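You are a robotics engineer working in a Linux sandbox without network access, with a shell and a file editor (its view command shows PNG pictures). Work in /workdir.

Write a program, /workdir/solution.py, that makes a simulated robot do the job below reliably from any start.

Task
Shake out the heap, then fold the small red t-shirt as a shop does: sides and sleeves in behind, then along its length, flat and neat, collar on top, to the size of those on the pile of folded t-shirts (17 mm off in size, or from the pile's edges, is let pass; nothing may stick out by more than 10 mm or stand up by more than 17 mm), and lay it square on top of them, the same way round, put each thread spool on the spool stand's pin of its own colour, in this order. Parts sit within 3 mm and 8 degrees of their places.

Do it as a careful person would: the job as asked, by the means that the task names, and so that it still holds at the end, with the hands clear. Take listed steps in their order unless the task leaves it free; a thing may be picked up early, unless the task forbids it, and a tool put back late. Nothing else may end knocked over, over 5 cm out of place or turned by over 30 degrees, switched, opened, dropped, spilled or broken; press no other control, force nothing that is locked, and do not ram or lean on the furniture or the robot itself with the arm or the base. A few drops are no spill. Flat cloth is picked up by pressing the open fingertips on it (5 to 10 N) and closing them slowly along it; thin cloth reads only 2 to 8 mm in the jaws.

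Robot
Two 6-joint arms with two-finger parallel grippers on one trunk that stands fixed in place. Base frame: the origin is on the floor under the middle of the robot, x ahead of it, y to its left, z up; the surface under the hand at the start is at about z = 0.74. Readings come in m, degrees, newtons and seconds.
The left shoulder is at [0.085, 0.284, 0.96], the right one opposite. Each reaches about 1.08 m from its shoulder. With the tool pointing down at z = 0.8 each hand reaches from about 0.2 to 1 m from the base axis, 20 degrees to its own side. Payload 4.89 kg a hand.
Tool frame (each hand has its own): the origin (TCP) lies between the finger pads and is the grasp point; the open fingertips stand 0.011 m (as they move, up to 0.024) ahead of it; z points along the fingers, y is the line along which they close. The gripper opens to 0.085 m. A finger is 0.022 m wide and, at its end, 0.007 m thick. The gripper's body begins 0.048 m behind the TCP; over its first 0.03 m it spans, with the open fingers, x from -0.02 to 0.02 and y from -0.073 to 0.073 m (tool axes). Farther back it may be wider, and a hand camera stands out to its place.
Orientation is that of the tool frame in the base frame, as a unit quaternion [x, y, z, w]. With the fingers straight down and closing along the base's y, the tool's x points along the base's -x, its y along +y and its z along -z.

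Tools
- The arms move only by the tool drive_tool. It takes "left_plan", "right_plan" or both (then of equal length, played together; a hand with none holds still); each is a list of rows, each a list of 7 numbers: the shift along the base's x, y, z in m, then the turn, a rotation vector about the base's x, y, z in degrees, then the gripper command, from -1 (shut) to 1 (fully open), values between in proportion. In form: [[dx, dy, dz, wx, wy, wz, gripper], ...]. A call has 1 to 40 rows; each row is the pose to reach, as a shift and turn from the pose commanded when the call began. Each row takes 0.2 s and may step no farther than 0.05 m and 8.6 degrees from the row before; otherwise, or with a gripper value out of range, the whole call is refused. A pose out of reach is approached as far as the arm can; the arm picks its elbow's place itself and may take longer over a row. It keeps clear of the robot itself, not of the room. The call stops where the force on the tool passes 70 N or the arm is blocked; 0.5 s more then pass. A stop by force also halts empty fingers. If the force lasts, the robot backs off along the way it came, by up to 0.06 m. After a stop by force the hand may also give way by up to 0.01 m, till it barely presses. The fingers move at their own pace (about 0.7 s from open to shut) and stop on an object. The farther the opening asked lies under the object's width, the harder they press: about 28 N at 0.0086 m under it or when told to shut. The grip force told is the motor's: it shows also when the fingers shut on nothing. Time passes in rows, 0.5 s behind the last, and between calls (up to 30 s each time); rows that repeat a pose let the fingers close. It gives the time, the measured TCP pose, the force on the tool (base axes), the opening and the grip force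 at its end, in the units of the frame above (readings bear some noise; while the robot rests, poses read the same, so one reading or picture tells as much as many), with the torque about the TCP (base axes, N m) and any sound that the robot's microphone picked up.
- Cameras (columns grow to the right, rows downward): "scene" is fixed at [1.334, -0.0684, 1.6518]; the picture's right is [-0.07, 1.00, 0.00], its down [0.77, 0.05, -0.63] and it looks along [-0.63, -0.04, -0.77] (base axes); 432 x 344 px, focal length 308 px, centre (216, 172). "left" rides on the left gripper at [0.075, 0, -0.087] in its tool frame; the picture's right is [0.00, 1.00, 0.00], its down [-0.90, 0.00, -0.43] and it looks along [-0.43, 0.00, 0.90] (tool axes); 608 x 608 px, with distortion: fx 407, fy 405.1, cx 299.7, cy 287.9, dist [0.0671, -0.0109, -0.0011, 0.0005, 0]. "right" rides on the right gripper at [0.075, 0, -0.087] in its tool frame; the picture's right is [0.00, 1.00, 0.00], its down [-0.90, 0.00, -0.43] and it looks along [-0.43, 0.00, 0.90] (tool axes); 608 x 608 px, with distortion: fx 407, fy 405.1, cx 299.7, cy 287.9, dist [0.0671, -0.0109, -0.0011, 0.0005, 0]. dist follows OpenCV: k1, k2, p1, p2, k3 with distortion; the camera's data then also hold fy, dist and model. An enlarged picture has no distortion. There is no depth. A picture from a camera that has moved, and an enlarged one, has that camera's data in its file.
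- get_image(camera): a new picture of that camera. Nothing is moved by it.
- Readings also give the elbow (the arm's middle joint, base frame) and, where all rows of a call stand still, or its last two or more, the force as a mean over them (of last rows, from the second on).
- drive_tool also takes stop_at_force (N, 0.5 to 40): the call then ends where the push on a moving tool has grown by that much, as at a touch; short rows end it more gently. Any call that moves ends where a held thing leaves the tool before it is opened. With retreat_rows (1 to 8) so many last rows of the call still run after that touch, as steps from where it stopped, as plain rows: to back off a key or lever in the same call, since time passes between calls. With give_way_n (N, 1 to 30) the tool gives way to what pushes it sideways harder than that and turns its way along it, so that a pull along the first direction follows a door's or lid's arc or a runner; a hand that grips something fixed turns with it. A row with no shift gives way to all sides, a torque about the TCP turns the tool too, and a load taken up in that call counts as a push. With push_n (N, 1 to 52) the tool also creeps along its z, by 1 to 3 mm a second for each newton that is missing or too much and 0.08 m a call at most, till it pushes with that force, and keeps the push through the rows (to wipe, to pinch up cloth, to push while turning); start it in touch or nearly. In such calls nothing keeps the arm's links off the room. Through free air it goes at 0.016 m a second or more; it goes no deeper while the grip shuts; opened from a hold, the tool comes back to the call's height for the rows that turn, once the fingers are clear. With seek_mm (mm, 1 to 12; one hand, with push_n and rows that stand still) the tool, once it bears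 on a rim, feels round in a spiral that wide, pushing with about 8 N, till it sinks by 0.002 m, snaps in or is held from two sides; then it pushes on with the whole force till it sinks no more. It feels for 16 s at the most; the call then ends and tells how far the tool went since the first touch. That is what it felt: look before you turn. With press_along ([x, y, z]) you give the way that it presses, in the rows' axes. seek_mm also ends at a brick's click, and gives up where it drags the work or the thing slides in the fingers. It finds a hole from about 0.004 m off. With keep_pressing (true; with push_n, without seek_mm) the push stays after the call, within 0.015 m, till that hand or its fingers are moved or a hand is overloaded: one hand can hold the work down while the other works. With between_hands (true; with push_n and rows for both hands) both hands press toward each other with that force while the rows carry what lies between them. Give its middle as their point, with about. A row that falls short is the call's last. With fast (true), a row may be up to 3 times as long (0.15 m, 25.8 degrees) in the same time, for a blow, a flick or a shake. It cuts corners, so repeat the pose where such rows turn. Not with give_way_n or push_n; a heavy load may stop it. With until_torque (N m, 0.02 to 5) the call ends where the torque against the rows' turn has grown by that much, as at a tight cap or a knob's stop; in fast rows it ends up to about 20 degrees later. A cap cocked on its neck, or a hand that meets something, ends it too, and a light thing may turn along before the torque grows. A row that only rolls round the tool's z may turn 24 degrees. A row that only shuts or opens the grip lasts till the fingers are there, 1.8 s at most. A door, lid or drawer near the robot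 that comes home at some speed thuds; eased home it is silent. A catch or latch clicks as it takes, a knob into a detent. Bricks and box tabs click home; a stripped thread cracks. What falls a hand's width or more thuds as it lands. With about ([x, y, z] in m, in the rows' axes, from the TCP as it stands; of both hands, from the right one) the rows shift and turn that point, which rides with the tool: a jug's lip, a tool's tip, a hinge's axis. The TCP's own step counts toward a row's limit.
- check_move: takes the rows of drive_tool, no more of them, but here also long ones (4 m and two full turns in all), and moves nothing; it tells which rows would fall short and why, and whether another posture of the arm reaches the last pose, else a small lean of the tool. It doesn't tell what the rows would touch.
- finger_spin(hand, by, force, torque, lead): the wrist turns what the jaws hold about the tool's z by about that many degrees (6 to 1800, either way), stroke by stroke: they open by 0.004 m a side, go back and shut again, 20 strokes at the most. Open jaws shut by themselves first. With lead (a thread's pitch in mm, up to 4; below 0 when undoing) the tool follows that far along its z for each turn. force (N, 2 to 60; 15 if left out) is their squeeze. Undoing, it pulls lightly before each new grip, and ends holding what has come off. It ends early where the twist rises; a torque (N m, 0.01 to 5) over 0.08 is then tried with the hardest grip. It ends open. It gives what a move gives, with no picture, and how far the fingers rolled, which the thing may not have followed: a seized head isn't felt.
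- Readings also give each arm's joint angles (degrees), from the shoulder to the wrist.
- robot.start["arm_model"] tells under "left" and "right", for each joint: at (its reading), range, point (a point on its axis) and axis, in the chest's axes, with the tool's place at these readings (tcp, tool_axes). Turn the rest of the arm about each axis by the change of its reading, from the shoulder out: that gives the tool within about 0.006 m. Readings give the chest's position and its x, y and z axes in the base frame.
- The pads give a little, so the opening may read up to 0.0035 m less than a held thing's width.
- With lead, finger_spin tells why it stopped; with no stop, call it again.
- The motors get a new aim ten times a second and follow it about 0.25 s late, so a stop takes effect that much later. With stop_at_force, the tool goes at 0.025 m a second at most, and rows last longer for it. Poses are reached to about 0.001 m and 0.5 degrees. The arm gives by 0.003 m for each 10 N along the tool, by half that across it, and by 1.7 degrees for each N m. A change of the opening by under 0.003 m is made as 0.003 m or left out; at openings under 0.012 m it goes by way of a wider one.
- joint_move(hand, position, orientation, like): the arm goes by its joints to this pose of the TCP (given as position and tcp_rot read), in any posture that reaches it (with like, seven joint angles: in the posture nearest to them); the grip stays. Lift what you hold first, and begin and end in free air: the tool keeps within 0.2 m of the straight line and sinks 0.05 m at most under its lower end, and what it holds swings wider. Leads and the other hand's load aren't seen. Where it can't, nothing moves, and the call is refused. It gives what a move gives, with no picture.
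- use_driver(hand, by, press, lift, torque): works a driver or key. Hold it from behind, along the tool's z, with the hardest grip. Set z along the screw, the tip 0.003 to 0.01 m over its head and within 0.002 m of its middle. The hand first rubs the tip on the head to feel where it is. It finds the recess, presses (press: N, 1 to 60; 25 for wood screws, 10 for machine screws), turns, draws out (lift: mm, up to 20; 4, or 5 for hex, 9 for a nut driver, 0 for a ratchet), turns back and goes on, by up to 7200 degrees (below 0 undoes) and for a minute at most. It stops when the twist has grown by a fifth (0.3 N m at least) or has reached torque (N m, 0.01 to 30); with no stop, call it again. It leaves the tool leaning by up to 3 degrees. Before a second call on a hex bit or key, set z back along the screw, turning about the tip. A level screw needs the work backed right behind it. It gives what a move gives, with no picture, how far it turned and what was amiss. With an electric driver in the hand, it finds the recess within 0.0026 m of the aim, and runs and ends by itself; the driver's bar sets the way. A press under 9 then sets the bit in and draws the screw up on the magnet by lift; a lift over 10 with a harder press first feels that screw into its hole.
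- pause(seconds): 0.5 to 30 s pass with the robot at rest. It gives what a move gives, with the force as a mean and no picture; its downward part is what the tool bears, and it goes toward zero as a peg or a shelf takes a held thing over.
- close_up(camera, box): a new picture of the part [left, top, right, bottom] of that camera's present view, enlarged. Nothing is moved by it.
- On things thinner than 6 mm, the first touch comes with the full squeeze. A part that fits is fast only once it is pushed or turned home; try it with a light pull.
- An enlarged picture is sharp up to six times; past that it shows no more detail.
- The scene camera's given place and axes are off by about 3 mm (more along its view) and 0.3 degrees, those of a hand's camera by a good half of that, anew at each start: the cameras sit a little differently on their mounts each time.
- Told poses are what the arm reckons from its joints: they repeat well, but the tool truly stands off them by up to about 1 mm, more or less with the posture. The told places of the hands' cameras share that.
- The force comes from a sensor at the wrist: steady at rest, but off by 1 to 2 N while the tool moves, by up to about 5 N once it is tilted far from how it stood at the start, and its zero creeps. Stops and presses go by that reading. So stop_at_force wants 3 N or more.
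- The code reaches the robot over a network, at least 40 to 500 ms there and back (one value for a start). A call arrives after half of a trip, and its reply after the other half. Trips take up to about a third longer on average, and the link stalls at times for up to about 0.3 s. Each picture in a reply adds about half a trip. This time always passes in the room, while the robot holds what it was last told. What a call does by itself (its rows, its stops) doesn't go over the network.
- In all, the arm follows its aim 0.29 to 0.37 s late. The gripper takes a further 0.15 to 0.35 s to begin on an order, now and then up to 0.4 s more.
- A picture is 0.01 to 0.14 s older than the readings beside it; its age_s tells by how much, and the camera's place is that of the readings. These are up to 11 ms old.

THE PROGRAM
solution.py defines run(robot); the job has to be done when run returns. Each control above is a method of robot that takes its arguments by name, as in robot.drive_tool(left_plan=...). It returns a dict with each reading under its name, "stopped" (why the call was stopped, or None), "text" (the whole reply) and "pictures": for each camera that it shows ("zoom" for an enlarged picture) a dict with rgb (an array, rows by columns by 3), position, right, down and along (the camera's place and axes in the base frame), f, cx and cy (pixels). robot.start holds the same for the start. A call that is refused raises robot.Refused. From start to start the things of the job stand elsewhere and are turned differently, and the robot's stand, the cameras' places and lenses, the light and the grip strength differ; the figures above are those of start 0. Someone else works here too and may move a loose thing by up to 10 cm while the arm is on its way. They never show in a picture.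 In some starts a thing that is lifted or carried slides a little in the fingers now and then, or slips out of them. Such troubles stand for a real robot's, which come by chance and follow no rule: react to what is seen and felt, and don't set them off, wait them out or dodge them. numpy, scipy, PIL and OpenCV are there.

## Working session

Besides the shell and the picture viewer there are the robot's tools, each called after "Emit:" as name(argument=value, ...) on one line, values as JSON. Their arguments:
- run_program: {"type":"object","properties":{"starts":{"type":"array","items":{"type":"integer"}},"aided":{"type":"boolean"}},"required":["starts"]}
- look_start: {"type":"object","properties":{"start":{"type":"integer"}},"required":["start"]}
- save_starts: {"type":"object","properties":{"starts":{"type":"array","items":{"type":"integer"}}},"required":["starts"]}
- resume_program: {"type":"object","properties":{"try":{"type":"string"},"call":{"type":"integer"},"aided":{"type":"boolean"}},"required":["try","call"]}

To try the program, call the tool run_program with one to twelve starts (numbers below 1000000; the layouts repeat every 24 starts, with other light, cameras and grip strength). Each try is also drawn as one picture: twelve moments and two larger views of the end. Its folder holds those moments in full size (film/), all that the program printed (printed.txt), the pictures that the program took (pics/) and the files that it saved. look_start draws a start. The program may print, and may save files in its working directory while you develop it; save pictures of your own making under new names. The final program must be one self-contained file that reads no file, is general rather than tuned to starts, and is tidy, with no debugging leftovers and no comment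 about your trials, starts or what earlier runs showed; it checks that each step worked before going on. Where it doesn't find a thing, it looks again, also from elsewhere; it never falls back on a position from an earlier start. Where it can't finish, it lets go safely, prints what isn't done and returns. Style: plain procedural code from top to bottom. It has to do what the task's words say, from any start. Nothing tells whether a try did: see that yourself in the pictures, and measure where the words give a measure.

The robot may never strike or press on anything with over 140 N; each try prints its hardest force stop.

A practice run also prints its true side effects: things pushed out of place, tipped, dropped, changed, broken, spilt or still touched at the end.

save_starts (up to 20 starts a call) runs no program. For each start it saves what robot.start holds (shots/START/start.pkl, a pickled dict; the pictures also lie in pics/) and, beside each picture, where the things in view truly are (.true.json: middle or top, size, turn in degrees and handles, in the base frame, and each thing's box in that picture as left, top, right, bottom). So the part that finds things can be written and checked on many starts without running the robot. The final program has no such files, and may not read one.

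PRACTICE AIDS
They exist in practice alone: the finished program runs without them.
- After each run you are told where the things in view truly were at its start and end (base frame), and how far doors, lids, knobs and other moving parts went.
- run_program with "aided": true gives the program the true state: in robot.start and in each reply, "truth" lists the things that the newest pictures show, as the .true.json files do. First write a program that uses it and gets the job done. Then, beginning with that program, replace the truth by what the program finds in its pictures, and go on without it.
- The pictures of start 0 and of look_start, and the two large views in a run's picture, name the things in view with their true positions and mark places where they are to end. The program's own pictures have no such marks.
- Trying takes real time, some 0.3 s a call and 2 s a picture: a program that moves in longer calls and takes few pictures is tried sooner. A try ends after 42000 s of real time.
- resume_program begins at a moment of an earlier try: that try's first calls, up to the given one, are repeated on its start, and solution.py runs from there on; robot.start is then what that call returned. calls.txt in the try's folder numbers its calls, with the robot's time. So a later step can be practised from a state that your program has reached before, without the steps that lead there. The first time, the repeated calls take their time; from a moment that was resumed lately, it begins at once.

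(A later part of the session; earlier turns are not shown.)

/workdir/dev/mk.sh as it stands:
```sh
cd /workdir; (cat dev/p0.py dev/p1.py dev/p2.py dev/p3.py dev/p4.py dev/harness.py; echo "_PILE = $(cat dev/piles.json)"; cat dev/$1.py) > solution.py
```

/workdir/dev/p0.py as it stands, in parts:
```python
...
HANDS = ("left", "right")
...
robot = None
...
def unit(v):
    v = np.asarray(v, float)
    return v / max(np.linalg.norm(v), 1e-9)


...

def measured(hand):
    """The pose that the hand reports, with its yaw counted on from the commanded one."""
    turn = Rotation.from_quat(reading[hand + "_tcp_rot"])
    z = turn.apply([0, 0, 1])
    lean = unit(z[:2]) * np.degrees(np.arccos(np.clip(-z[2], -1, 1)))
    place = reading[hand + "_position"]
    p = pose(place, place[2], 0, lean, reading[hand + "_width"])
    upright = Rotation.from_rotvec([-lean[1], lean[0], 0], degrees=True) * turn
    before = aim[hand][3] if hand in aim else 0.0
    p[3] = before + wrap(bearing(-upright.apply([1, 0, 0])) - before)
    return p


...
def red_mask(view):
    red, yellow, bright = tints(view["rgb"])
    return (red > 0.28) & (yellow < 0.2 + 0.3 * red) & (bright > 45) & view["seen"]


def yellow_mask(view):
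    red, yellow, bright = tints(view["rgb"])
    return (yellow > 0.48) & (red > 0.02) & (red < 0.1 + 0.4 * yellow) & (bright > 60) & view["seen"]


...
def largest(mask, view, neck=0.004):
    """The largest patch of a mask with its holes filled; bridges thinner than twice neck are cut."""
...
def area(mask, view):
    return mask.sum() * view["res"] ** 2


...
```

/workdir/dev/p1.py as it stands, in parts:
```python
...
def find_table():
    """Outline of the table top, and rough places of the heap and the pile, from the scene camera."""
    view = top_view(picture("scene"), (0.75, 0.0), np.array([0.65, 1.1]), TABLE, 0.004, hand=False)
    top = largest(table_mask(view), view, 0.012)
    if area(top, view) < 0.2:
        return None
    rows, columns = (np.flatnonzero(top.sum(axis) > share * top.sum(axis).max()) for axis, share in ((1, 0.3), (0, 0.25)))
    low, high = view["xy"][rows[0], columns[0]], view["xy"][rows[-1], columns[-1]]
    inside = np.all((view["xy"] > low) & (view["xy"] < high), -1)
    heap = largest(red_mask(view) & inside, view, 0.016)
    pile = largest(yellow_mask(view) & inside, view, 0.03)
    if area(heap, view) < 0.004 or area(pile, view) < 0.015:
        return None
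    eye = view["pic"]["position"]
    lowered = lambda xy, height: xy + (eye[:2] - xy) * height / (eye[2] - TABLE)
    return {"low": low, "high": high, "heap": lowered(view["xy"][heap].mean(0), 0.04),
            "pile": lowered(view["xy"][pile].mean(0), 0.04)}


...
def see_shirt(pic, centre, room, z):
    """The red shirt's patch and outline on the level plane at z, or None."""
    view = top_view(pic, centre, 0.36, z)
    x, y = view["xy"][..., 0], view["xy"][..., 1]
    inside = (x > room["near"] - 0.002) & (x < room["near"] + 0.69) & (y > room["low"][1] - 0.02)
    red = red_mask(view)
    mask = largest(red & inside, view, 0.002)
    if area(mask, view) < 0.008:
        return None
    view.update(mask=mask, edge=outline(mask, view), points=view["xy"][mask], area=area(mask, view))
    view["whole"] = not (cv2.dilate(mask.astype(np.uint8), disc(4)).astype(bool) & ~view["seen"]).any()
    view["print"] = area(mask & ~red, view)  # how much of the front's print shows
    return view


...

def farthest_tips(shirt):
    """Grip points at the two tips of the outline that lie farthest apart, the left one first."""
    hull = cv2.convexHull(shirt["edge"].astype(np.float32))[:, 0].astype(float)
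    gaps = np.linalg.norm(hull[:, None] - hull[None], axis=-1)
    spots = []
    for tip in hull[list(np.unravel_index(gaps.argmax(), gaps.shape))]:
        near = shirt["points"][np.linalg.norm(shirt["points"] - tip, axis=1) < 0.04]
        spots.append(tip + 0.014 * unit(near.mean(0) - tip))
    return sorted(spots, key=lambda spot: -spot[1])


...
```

View /workdir/view/m.png

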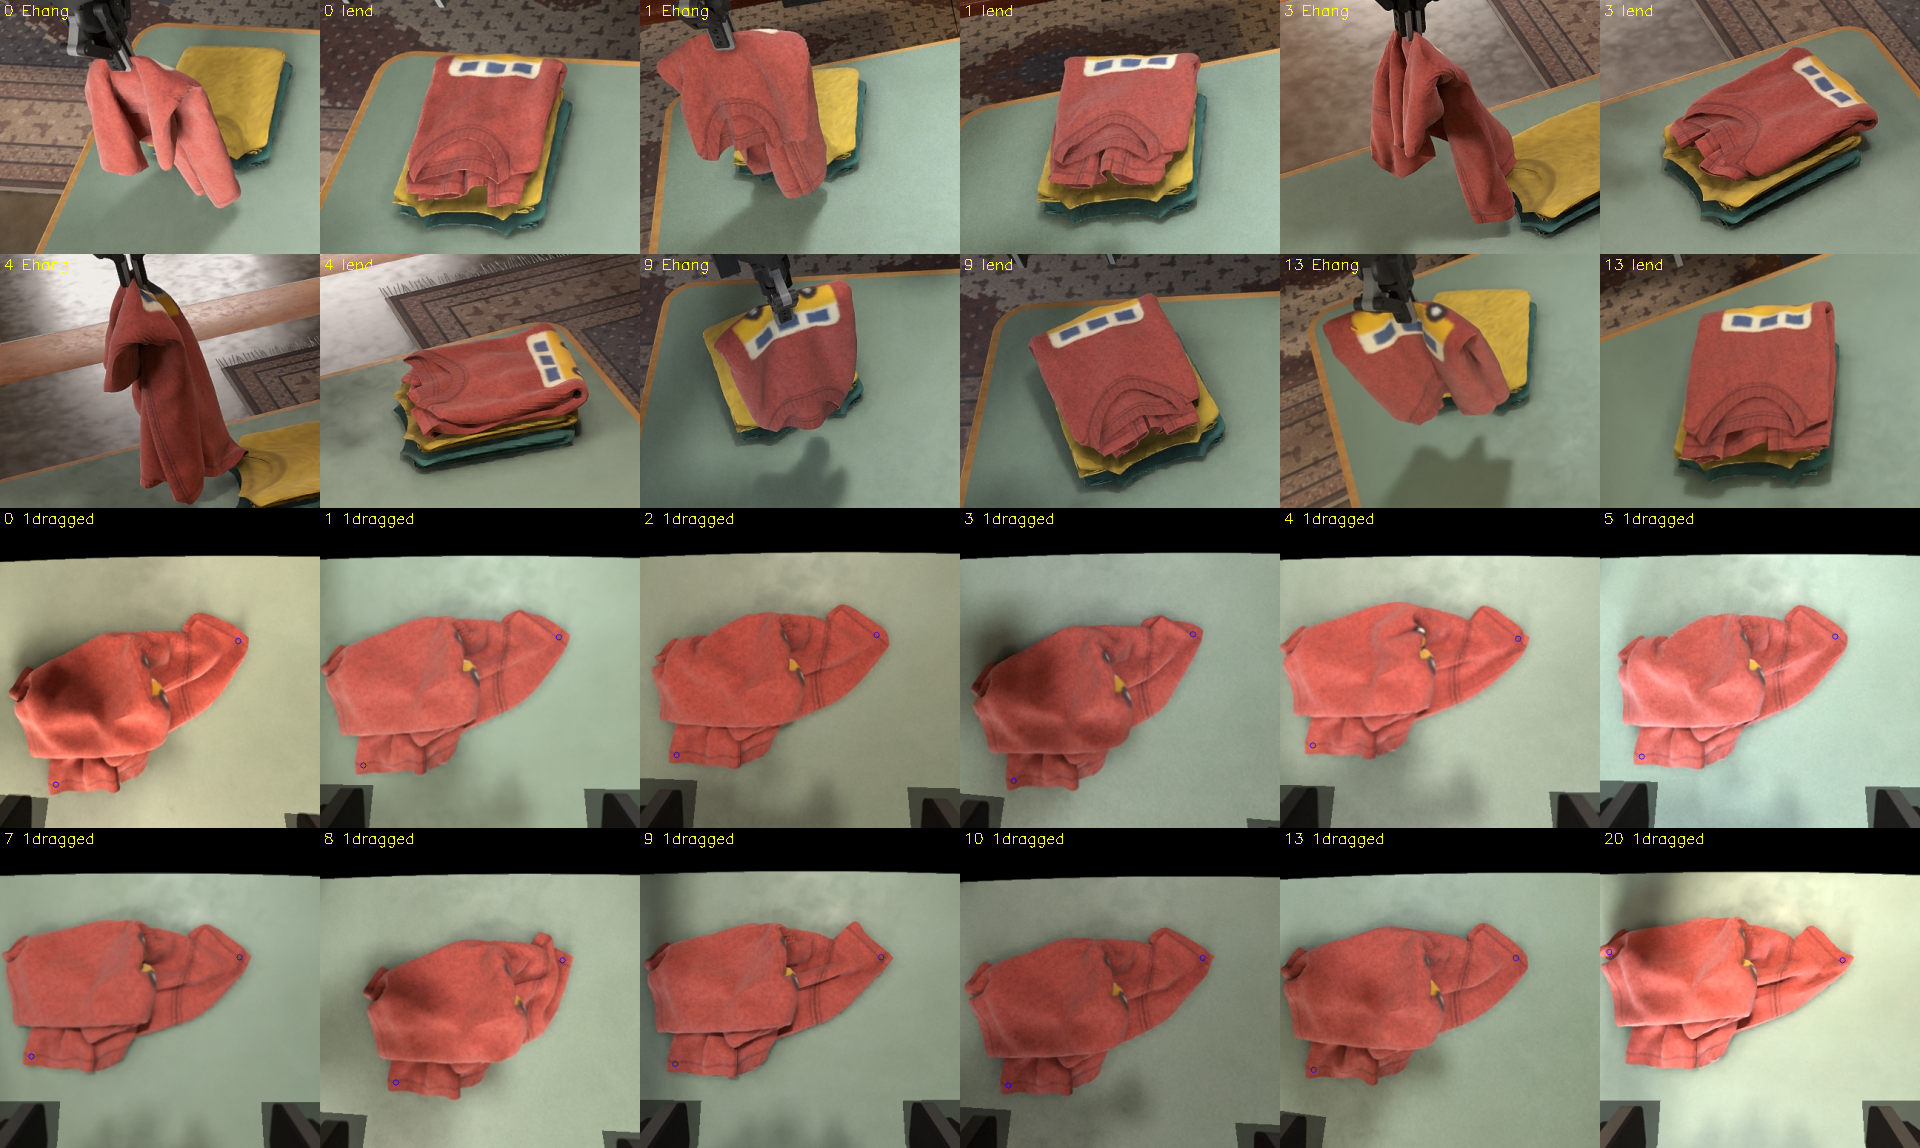

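```bash
cd /workdir; sed -n 150,235p dev/e6.py; cat dev/piles.json; python3 dev/grid.py 009 Cpacket,Ehang,Gtop 6 320 0.8 0,1,3,4,9,13,5,10
```

```text
    yc += shift
    strip = see("Astrip", h=0.5)

    shape = measure(strip)
    u, v, o = shape["u"], shape["v"], shape["collar"]
    log("strip", shape["length"], shape["width"])
    fold = 0.221
    starts = {h: shape["hem"][h] - SIDE[h] * 0.022 * v - 0.009 * u for h in HANDS}
    ends = {h: p - (2 * ((p - o) @ u - fold) + 0.004) * u for h, p in starts.items()}
    spots = {}
    for h in HANDS:
        spots[h] = reaching(h, starts[h], TABLE + 0.0015, [bearing(u) - 90 * SIDE[h]], 0.03)
        if np.hypot(*spots[h][4:6]) < 12:
            spots[h] = tips_at(starts[h], TABLE + 0.0005, spots[h][3], -SIDE[h] * 12 * v, 0.03)
    move({h: moved(p, dz=0.08) for h, p in spots.items()})
    log("held", pinch(spots))
    together({h: [turning(h, spots[h], starts[h], ends[h], 0.026, t, t * (35 * u - SIDE[h] * 14 * v)) for t in np.linspace(0, 1, 12)[1:]] for h in HANDS})
    peek("Bfold", (cx + 0.15, yc, 0.75), 0.22)
    together({h: wiping(h, -u) for h in HANDS})
    packet = see("Cpacket", cx + 0.11, 0.42)

    def pat(centre, u, top, n=10):
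        v = np.array([-u[1], u[0]])
        for a in (-0.085, -0.03, 0.03, 0.085):
            p = in_reach("right", centre + a * u, top + 0.065, bearing(u), (0, 0), OPEN)
            move({"right": p})
            move({"right": moved(p, dz=-0.025)})
            move({"right": moved(p, dz=-0.062)}, stop_at_force=n)
            log("pat z", round(tips("right")[2] - top, 4), force("right"))
            move({"right": p})

    if V["pat"]:
        pat(packet["points"].mean(0), u, TABLE)
        packet = see("Dpatted", cx + 0.11, 0.42)
    pts = np.c_[(packet["points"] - o) @ u, (packet["points"] - o) @ v]
    top, bottom = np.percentile(pts[:, 0], [0.7, 99.5])
    sides = np.percentile(pts[pts[:, 0] > bottom - 0.08][:, 1], [99, 1])
    log("packet", bottom - top, sides[0] - sides[1])
    px, py, pa = _PILE[str(L)]
    up, vp = along(pa), along(pa + 90)
    hands = HANDS if V["two"] else ("right",)
    offs = {h: SIDE[h] * 0.065 * V["two"] for h in hands}
    vee = {h: -SIDE[h] * 16.0 * V["two"] for h in hands}
    yaw = {h: -90 * SIDE[h] if V["two"] else -90 for h in hands}
    spots = {h: in_reach(h, o + (bottom - 0.016) * u + (sides.mean() + offs[h]) * v, TABLE + 0.006, bearing(u) + yaw[h], -22 * u + vee[h] * v, 0.055) for h in hands}
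    for h in hands:
        spots[h][2] += 0.0275 * np.sin(np.radians(abs(spots[h][4:6] @ u))) - 0.003 - 0.011 * np.sin(np.radians(np.hypot(*spots[h][4:6]))) * (not V["two"])
    move({h: moved(p, dz=0.08) for h, p in spots.items()})
    log("held", pinch(spots))
    together({h: [in_reach(h, tips(h)[:2] - 0.05 * u, TABLE + 0.12, aim[h][3], -15 * u + vee[h] * v), in_reach(h, tips(h)[:2] - 0.12 * u, TABLE + 0.31, aim[h][3], vee[h] * v)] for h in hands})
    peek("Ehang", (*tips("right")[:2], 0.92), 0.2)
    end = np.array([px, py]) - 0.096 * up
    way = [(0.27, 0.27), (0.27, 0.215), (0.22, 0.195), (0.17, 0.16), (0.125, 0.12), (0.08, 0.075), (0.04, 0.04), (0.015, 0.022), (0, 0.016)]
    paths = {h: [in_reach(h, end + s * up + offs[h] * vp, 0.782 + z, pa + yaw[h], 35 * min(1, j / 6) * up + vee[h] * vp) for j, (s, z) in enumerate(way)] for h in hands}
    together({h: p[:1] + p[:1] * 2 for h, p in paths.items()})
    together({h: p[1:] for h, p in paths.items()})
    peek("Flaid", (px, py, 0.79), 0.2)
    together({h: [moved(aim[h], width=0.03), moved(aim[h], *(-0.035 * up), 0.006, 0.03), moved(aim[h], *(-0.05 * up), 0.08, 0.03)] for h in hands})
    move({"left": away, "right": viewing("right", (px, py), 0.4)})
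    keep("Gtop", top_view(picture("right"), (px, py), 0.2, 0.805))
    peek("Hend", (px, py, 0.79), 0.2)
    pat(np.array([px, py]), up, 0.782)
    move({"right": viewing("right", (px, py), 0.4)})
    keep("Itop", top_view(picture("right"), (px, py), 0.2, 0.805))
    peek("Jend", (px, py, 0.79), 0.2)
{"0": [0.664, -0.458, 0], "1": [0.537, -0.536, -13], "2": [0.492, -0.361, -5], "3": [0.771, -0.403, 9], "4": [0.559, -0.503, -10], "5": [0.52, -0.34, 9], "6": [0.64, -0.462, -7], "7": [0.449, -0.45, -18], "8": [0.666, -0.422, -17], "9": [0.52, -0.608, 24], "10": [0.577, -0.367, 8], "11": [0.65, -0.409, -2], "12": [0.627, -0.501, -6], "13": [0.655, -0.317, -29], "14": [0.546, -0.47, 10], "15": [0.689, -0.467, -23], "16": [0.646, -0.43, -16], "17": [0.486, -0.348, 1], "18": [0.628, -0.486, 8], "19": [0.615, -0.47, 0], "20": [0.39, -0.686, 14], "21": [0.602, -0.411, 13], "22": [0.585, -0.403, 5], "23": [0.51, -0.337, -17]}
```

View /workdir/view/m.png

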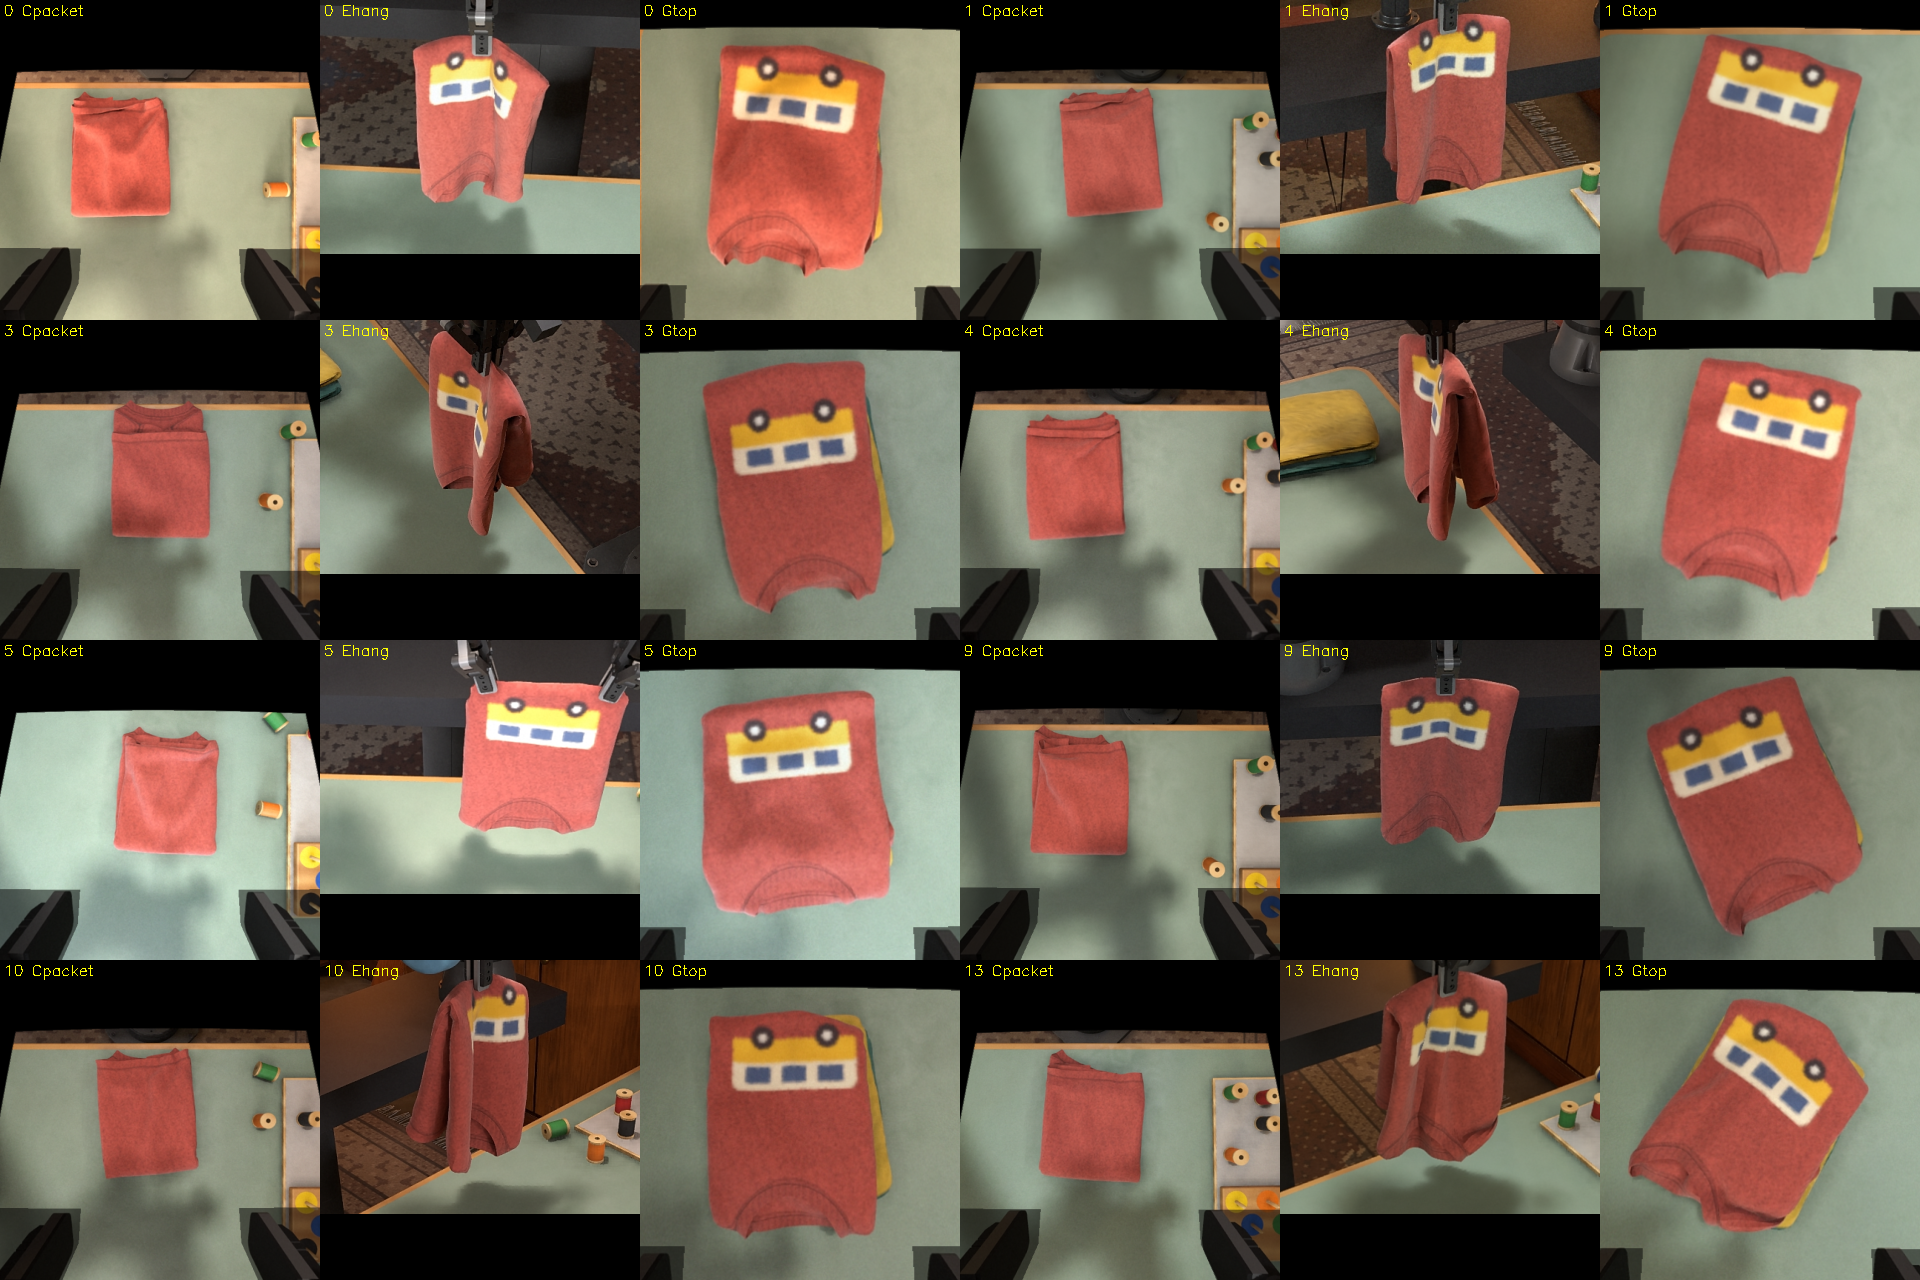

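```bash
cd /workdir; sed -n 28,86p dev/e6.py; python3 dev/grid.py 009 3laid,4flat,6flat 6 320 0.9 0,1,2,3,4,5,7,8,9,10
```

```text
    p = reaching("right", a, TABLE + 0.002, [yaw], 0.035)
    move({"right": moved(p, dz=0.14)})
    log("held", pinch({"right": p}))
    goal = np.array([min(near + 0.40, 0.85), yc + 0.10])
    mid = np.array([a[0] - 0.02, a[1] + 0.18])
    path = [moved(aim["right"], dz=0.015), in_reach("right", mid, TABLE + 0.02, yaw), in_reach("right", goal, TABLE + 0.01, yaw)]
    together({"right": path + [path[-1]] + letting_go(path[-1], rise=0.12)})
    shirt = look_at_shirt("right", goal + [0.04, -0.11], room, 0.40)
    a, bb = farthest_tips(shirt, 0.014)
    keep("1dragged", shirt, [a, bb])
    spots = {"left": reaching("left", a, TABLE + 0.002, [bearing(bb - a)], 0.035), "right": reaching("right", bb, TABLE + 0.002, [bearing(a - bb)], 0.035)}
    move({h: moved(p, dz=0.14) for h, p in spots.items()})
    log("held", pinch(spots))
    x = min(cx + 0.3, 0.8)
    together({h: [moved(aim[h], dz=0.04), p] for h, p in abreast(x, yc, TABLE + 0.35, 0.36).items()})
    move(abreast(x, yc, TABLE + 0.35, 0.47), step=0.01, stop_at_force=3.5)
    gap = tips("left")[1] - tips("right")[1] - 0.012
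    narrow = min(gap, hi - lo - 0.06)
    shake(x, yc, TABLE + 0.35, gap)
    pts = [(cx + 0.35, 0.31, gap), (cx + 0.31, 0.285, gap)] + [(cx + 0.26 - 0.23 * t, 0.01 + 0.25 * (1 - t), gap if t < 0.6 else narrow) for t in np.linspace(0, 1, 6)]
    paths = both([abreast(x, yc, TABLE + h, g) for x, h, g in pts])
    together({h: p + [p[-1]] + letting_go(p[-1]) for h, p in paths.items()})
    shirt = see("3laid", h=0.48)

    a, bb = hem_corners(shirt)
    v = unit(a - bb)
    u = np.array([v[1], -v[0]])
    pa, pb = a - 0.022 * v - 0.010 * u, bb + 0.022 * v - 0.010 * u
    spots = {"left": reaching("left", pa, TABLE + 0.001, [bearing(-v)], 0.03), "right": reaching("right", pb, TABLE + 0.001, [bearing(v)], 0.03)}
    move({h: moved(p, dz=0.1) for h, p in spots.items()})
    log("held", pinch(spots))
    gap = np.linalg.norm(pa - pb) + 0.003
    x0 = max(cx - 0.12, 0.24)
    h0 = 0.27 if near > 0.37 else 0.385
    x0 = near - 0.06 if near > 0.37 else x0
    together(both([abreast(cx + 0.2, yc, TABLE + 0.2, gap), abreast(cx + 0.05, yc, TABLE + 0.43, gap), abreast(x0, yc, TABLE + 0.43, gap), abreast(x0, yc, TABLE + h0, gap)]))
    end = cx + 0.395
    ts = np.linspace(0, 1, 7)[1:]
    together(both([abreast(x0 + (end - x0) * min(1, 1.1 * t - 0.1 * t ** 4), yc, TABLE + 0.012 + (h0 - 0.012) * (1 - t) * (1 + 0.35 * t), gap, -30 * t) for t in ts]), 0.14, fast=True)
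    together({h: wiping(h, (1, 0)) for h in HANDS})
    shirt = see("4flat")

    shape = measure(shirt)
    u, v = shape["u"], shape["v"]
    pts = {h: top_edge(shirt, shape, SIDE[h] * V["half"]) + 0.009 * u for h in HANDS}
    spots = {h: reaching(h, pts[h], TABLE + 0.001, [bearing(u) - 90 * SIDE[h] + 15 * SIDE[h] * 0], 0.03) for h in HANDS}
    move({h: moved(p, dz=0.1) for h, p in spots.items()})
    log("held", pinch(spots))
    way = [(0.04, 0.06, 0.3), (0.12, 0.15, 1), (0.21, 0.20, 1)] + [(0.30, 0.17, 1), (0.30, 0.17, 1), (0.23, 0.195, 1)] * V["over"] + [(0.19, 0.17, 1), (0.15, 0.135, 0.8), (0.11, 0.095, 0.4), (0.07, 0.06, 0), (0.03, 0.03, 0), (-0.008, 0.012, 0)]
    paths = {h: [in_reach(h, pts[h] + d * u + SIDE[h] * 0.003 * v, TABLE + z, spots[h][3] - SIDE[h] * V["delta"] * w, 36 * np.clip(1.2 - d / 0.1, 0, 1) * u * (j > 3)) for j, (d, z, w) in enumerate(way)] for h in HANDS}
    n = 6 if V["over"] else 3
    together({h: p[:n] for h, p in paths.items()})
    peek("5hang", (cx + 0.2, yc, 0.83), 0.27)
    together({h: p[n:] for h, p in paths.items()})
    together({h: wiping(h, -u) for h in HANDS})
    shirt = see("6flat")

    W = 0.172
```

View /workdir/view/m.png

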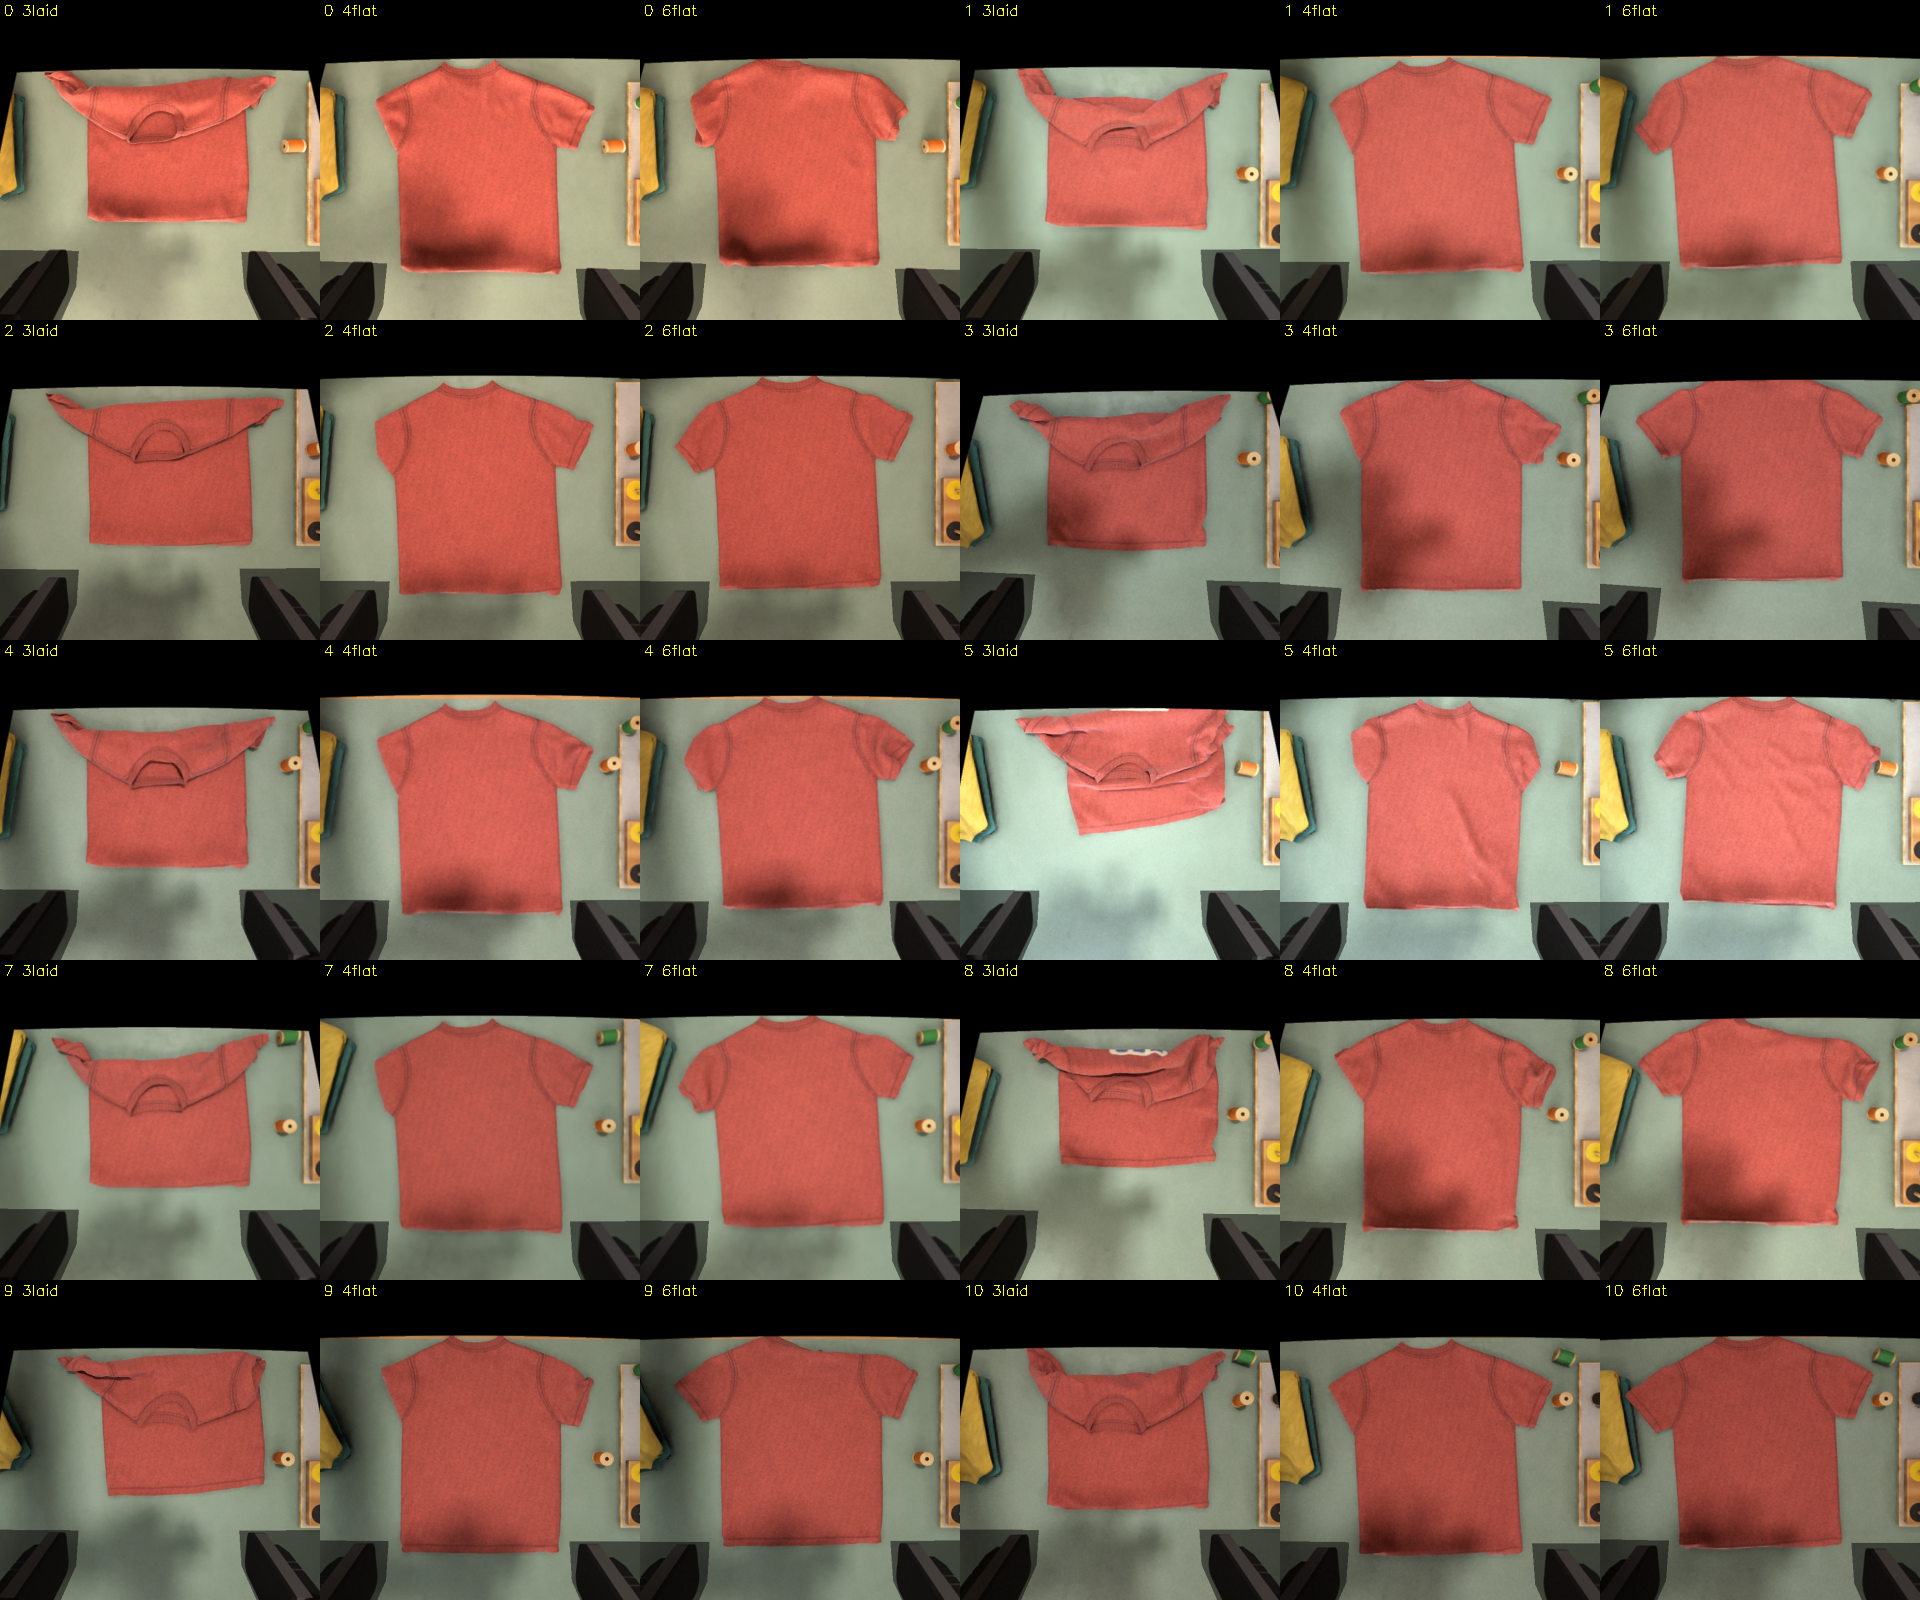

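```bash
cd /workdir; cp dev/p1.py dev/old2_p1.py; cp dev/p2.py dev/old2_p2.py; python3 - <<'E'
import re
p=open('dev/p1.py').read()
p=p.replace('''    view["print"] = area(mask & ~red, view)  # how much of the front's print shows
    return view
''','''    view["print"] = see_print(view, largest(mask & ~red, view, 0.002))
    return view


def see_print(view, patch):
    """The way from the print to the hem (its yellow band lies nearest to that), or None if it doesn't show."""
    band = patch & yellow_mask(view)
    if area(patch, view) < 0.003 or area(band, view) < 0.001:
        return None
    points = view["xy"][patch]
    across = np.linalg.eigh(np.cov(points.T))[1][:, 0]
    return across * np.sign(across @ (view["xy"][band].mean(0) - points.mean(0)))
''')
a=p.index('def farthest_tips'); b=p.index('def measure')
p=p[:a]+'''def corner(shirt, way):
    return shirt["edge"][(shirt["edge"] @ way).argmax()]


def far_tips(shirt, bias=0.0):
    """The two tips that lie farthest apart, by hand; bias favours those that lie far from the robot."""
    hull = cv2.convexHull(shirt["edge"].astype(np.float32))[:, 0].astype(float)
    gaps = np.linalg.norm(hull[:, None] - hull[None], axis=-1) + bias * (hull[:, None, 0] + hull[None, :, 0])
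    return dict(zip(HANDS, sorted(hull[list(np.unravel_index(gaps.argmax(), gaps.shape))], key=lambda tip: -tip[1])))


def inside(shirt, tip, depth=0.014):
    """The point to grip a tip by."""
    near = shirt["points"][np.linalg.norm(shirt["points"] - tip, axis=1) < 0.04]
    return tip + depth * unit(near.mean(0) - tip)


'''+p[b:]
p=p.replace('''    inside = (x > room["near"] - 0.002) & (x < room["near"] + 0.69) & (y > room["low"][1] - 0.02)
    red = red_mask(view)
    mask = largest(red & inside, view, 0.002)''','''    on_table = (x > room["near"] - 0.002) & (x < room["near"] + 0.69) & (y > room["low"][1] - 0.02)
    red = red_mask(view)
    mask = largest(red & on_table, view, 0.002)''')
p=p.replace('''    inside = np.all((view["xy"] > low) & (view["xy"] < high), -1)
    heap = largest(red_mask(view) & inside, view, 0.016)
    pile = largest(yellow_mask(view) & inside, view, 0.03)''','''    on_table = np.all((view["xy"] > low) & (view["xy"] < high), -1)
    heap = largest(red_mask(view) & on_table, view, 0.016)
    pile = largest(yellow_mask(view) & on_table, view, 0.03)''')
open('dev/p1.py','w').write(p)
E
cat > /tmp/t13.py <<'E'
import sys,glob,re,cv2,numpy as np
sys.path.insert(0,'/workdir/dev')
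g={}
exec(open('/workdir/dev/p0.py').read()+open('/workdir/dev/p1.py').read(),g)
def load(f):
    im=cv2.imread(f)[...,::-1].copy(); n=im.shape[0]
    xy=np.stack(np.meshgrid(np.arange(n)*0.001,np.arange(im.shape[1])*0.001,indexing='ij'),-1)
    v=dict(rgb=im,seen=np.ones(im.shape[:2],bool),xy=xy,origin=np.zeros(2),res=0.001)
    red=g['red_mask'](v); m=g['largest'](red,v,0.002)
    v.update(mask=m,edge=g['outline'](m,v),points=xy[m],area=g['area'](m,v))
    v['print']=g['see_print'](v,g['largest'](m&~red,v,0.002))
    return v
if __name__=='__main__':
  for f in sorted(glob.glob('/workdir/runs/0*/k_1dragged.png')):
    v=load(f); out=[]
    for bias in (0.15,0.3,0.5,0.7,0.9):
        t=g['far_tips'](v,bias); out.append(tuple(np.round((t['right']-t['left'])*1000).astype(int).tolist()))
    print(f.split('/')[-2],round(v['area'],3),out,v['print'])
E
cp /tmp/t13.py dev/t13.py; python3 dev/t13.py
```

```text
006_start0 0.046 [(200, -273), (200, -273), (200, -273), (195, -273), (192, -272)] None
006_start1 0.045 [(177, -288), (177, -288), (177, -288), (173, -288), (158, -282)] None
006_start10 0.042 [(151, -261), (151, -261), (152, -260), (123, -255), (67, -230)] None
006_start13 0.041 [(180, -251), (137, -267), (132, -266), (132, -266), (114, -260)] None
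006_start2 0.042 [(181, -257), (134, -270), (132, -268), (128, -267), (106, -258)] None
006_start20 0.041 [(128, -281), (128, -281), (125, -281), (126, -280), (61, -246)] None
006_start3 0.041 [(164, -258), (164, -258), (165, -257), (133, -254), (113, -246)] None
006_start4 0.042 [(141, -258), (141, -258), (138, -257), (93, -247), (47, -221)] None
006_start5 0.04 [(175, -253), (137, -265), (131, -264), (123, -262), (118, -260)] None
006_start7 0.042 [(119, -274), (119, -274), (112, -274), (80, -266), (62, -257)] None
006_start8 0.042 [(193, -235), (193, -235), (193, -235), (133, -231), (100, -217)] None
006_start9 0.043 [(133, -275), (133, -275), (132, -274), (73, -253), (73, -253)] None
007_start0 0.047 [(208, -269), (207, -269), (207, -269), (204, -269), (197, -267)] None
007_start1 0.047 [(177, -292), (177, -292), (177, -292), (172, -292), (162, -289)] None
007_start10 0.046 [(164, -301), (164, -301), (163, -300), (163, -300), (163, -300)] None
007_start13 0.04 [(143, -276), (105, -285), (103, -285), (98, -281), (98, -281)] None
007_start2 0.048 [(179, -293), (176, -294), (177, -293), (169, -293), (166, -292)] None
007_start20 0.041 [(120, -285), (120, -285), (118, -285), (93, -276), (78, -269)] None
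007_start3 0.047 [(204, -268), (202, -269), (202, -269), (187, -268), (179, -266)] None
007_start4 0.047 [(158, -301), (158, -301), (146, -301), (142, -300), (138, -298)] None
007_start5 0.044 [(173, -288), (170, -289), (156, -289), (156, -289), (156, -289)] None
007_start7 0.047 [(135, -314), (135, -314), (132, -314), (130, -312), (121, -308)] None
007_start8 0.043 [(177, -251), (178, -250), (178, -250), (142, -244), (102, -227)] None
007_start9 0.046 [(150, -308), (150, -308), (146, -308), (146, -308), (146, -308)] None
009_start0 0.047 [(208, -270), (207, -270), (207, -270), (199, -270), (189, -267)] None
009_start1 0.046 [(175, -290), (175, -290), (175, -290), (163, -290), (160, -289)] None
009_start10 0.046 [(165, -298), (165, -298), (164, -296), (164, -296), (164, -296)] None
009_start13 0.046 [(142, -307), (142, -307), (140, -307), (140, -307), (136, -305)] None
009_start2 0.048 [(179, -299), (174, -301), (168, -300), (168, -300), (164, -299)] None
009_start20 0.046 [(141, -313), (141, -313), (139, -313), (139, -313), (139, -313)] None
009_start3 0.047 [(210, -270), (210, -270), (210, -270), (202, -270), (199, -269)] None
009_start4 0.047 [(155, -304), (155, -304), (152, -304), (152, -304), (136, -297)] None
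009_start5 0.039 [(163, -263), (125, -275), (110, -274), (108, -272), (108, -272)] None
009_start7 0.047 [(136, -313), (136, -313), (130, -313), (128, -311), (119, -307)] None
009_start8 0.042 [(174, -254), (175, -253), (175, -253), (171, -253), (106, -233)] None
009_start9 0.041 [(128, -275), (128, -275), (125, -274), (125, -274), (63, -248)] None
012_start0 0.047 [(209, -269), (211, -267), (211, -267), (202, -267), (190, -264)] None
012_start1 0.047 [(187, -287), (187, -287), (187, -287), (183, -287), (174, -284)] None
012_start10 0.047 [(185, -286), (186, -285), (186, -285), (182, -285), (165, -279)] None
012_start13 0.048 [(163, -298), (163, -298), (149, -299), (149, -299), (142, -296)] None
012_start2 0.045 [(174, -294), (166, -296), (157, -297), (157, -297), (157, -297)] None
012_start20 0.046 [(144, -306), (144, -306), (140, -306), (140, -306), (136, -304)] None
012_start3 0.046 [(214, -263), (214, -263), (214, -263), (208, -263), (194, -259)] None
012_start4 0.047 [(155, -302), (155, -302), (154, -301), (154, -301), (136, -293)] None
012_start5 0.044 [(171, -287), (171, -287), (171, -287), (161, -287), (155, -285)] None
012_start7 0.047 [(146, -306), (146, -306), (142, -305), (142, -305), (126, -298)] None
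012_start8 0.043 [(179, -249), (180, -248), (180, -248), (178, -248), (106, -225)] None
012_start9 0.046 [(153, -304), (153, -304), (150, -304), (150, -304), (150, -304)] None
```

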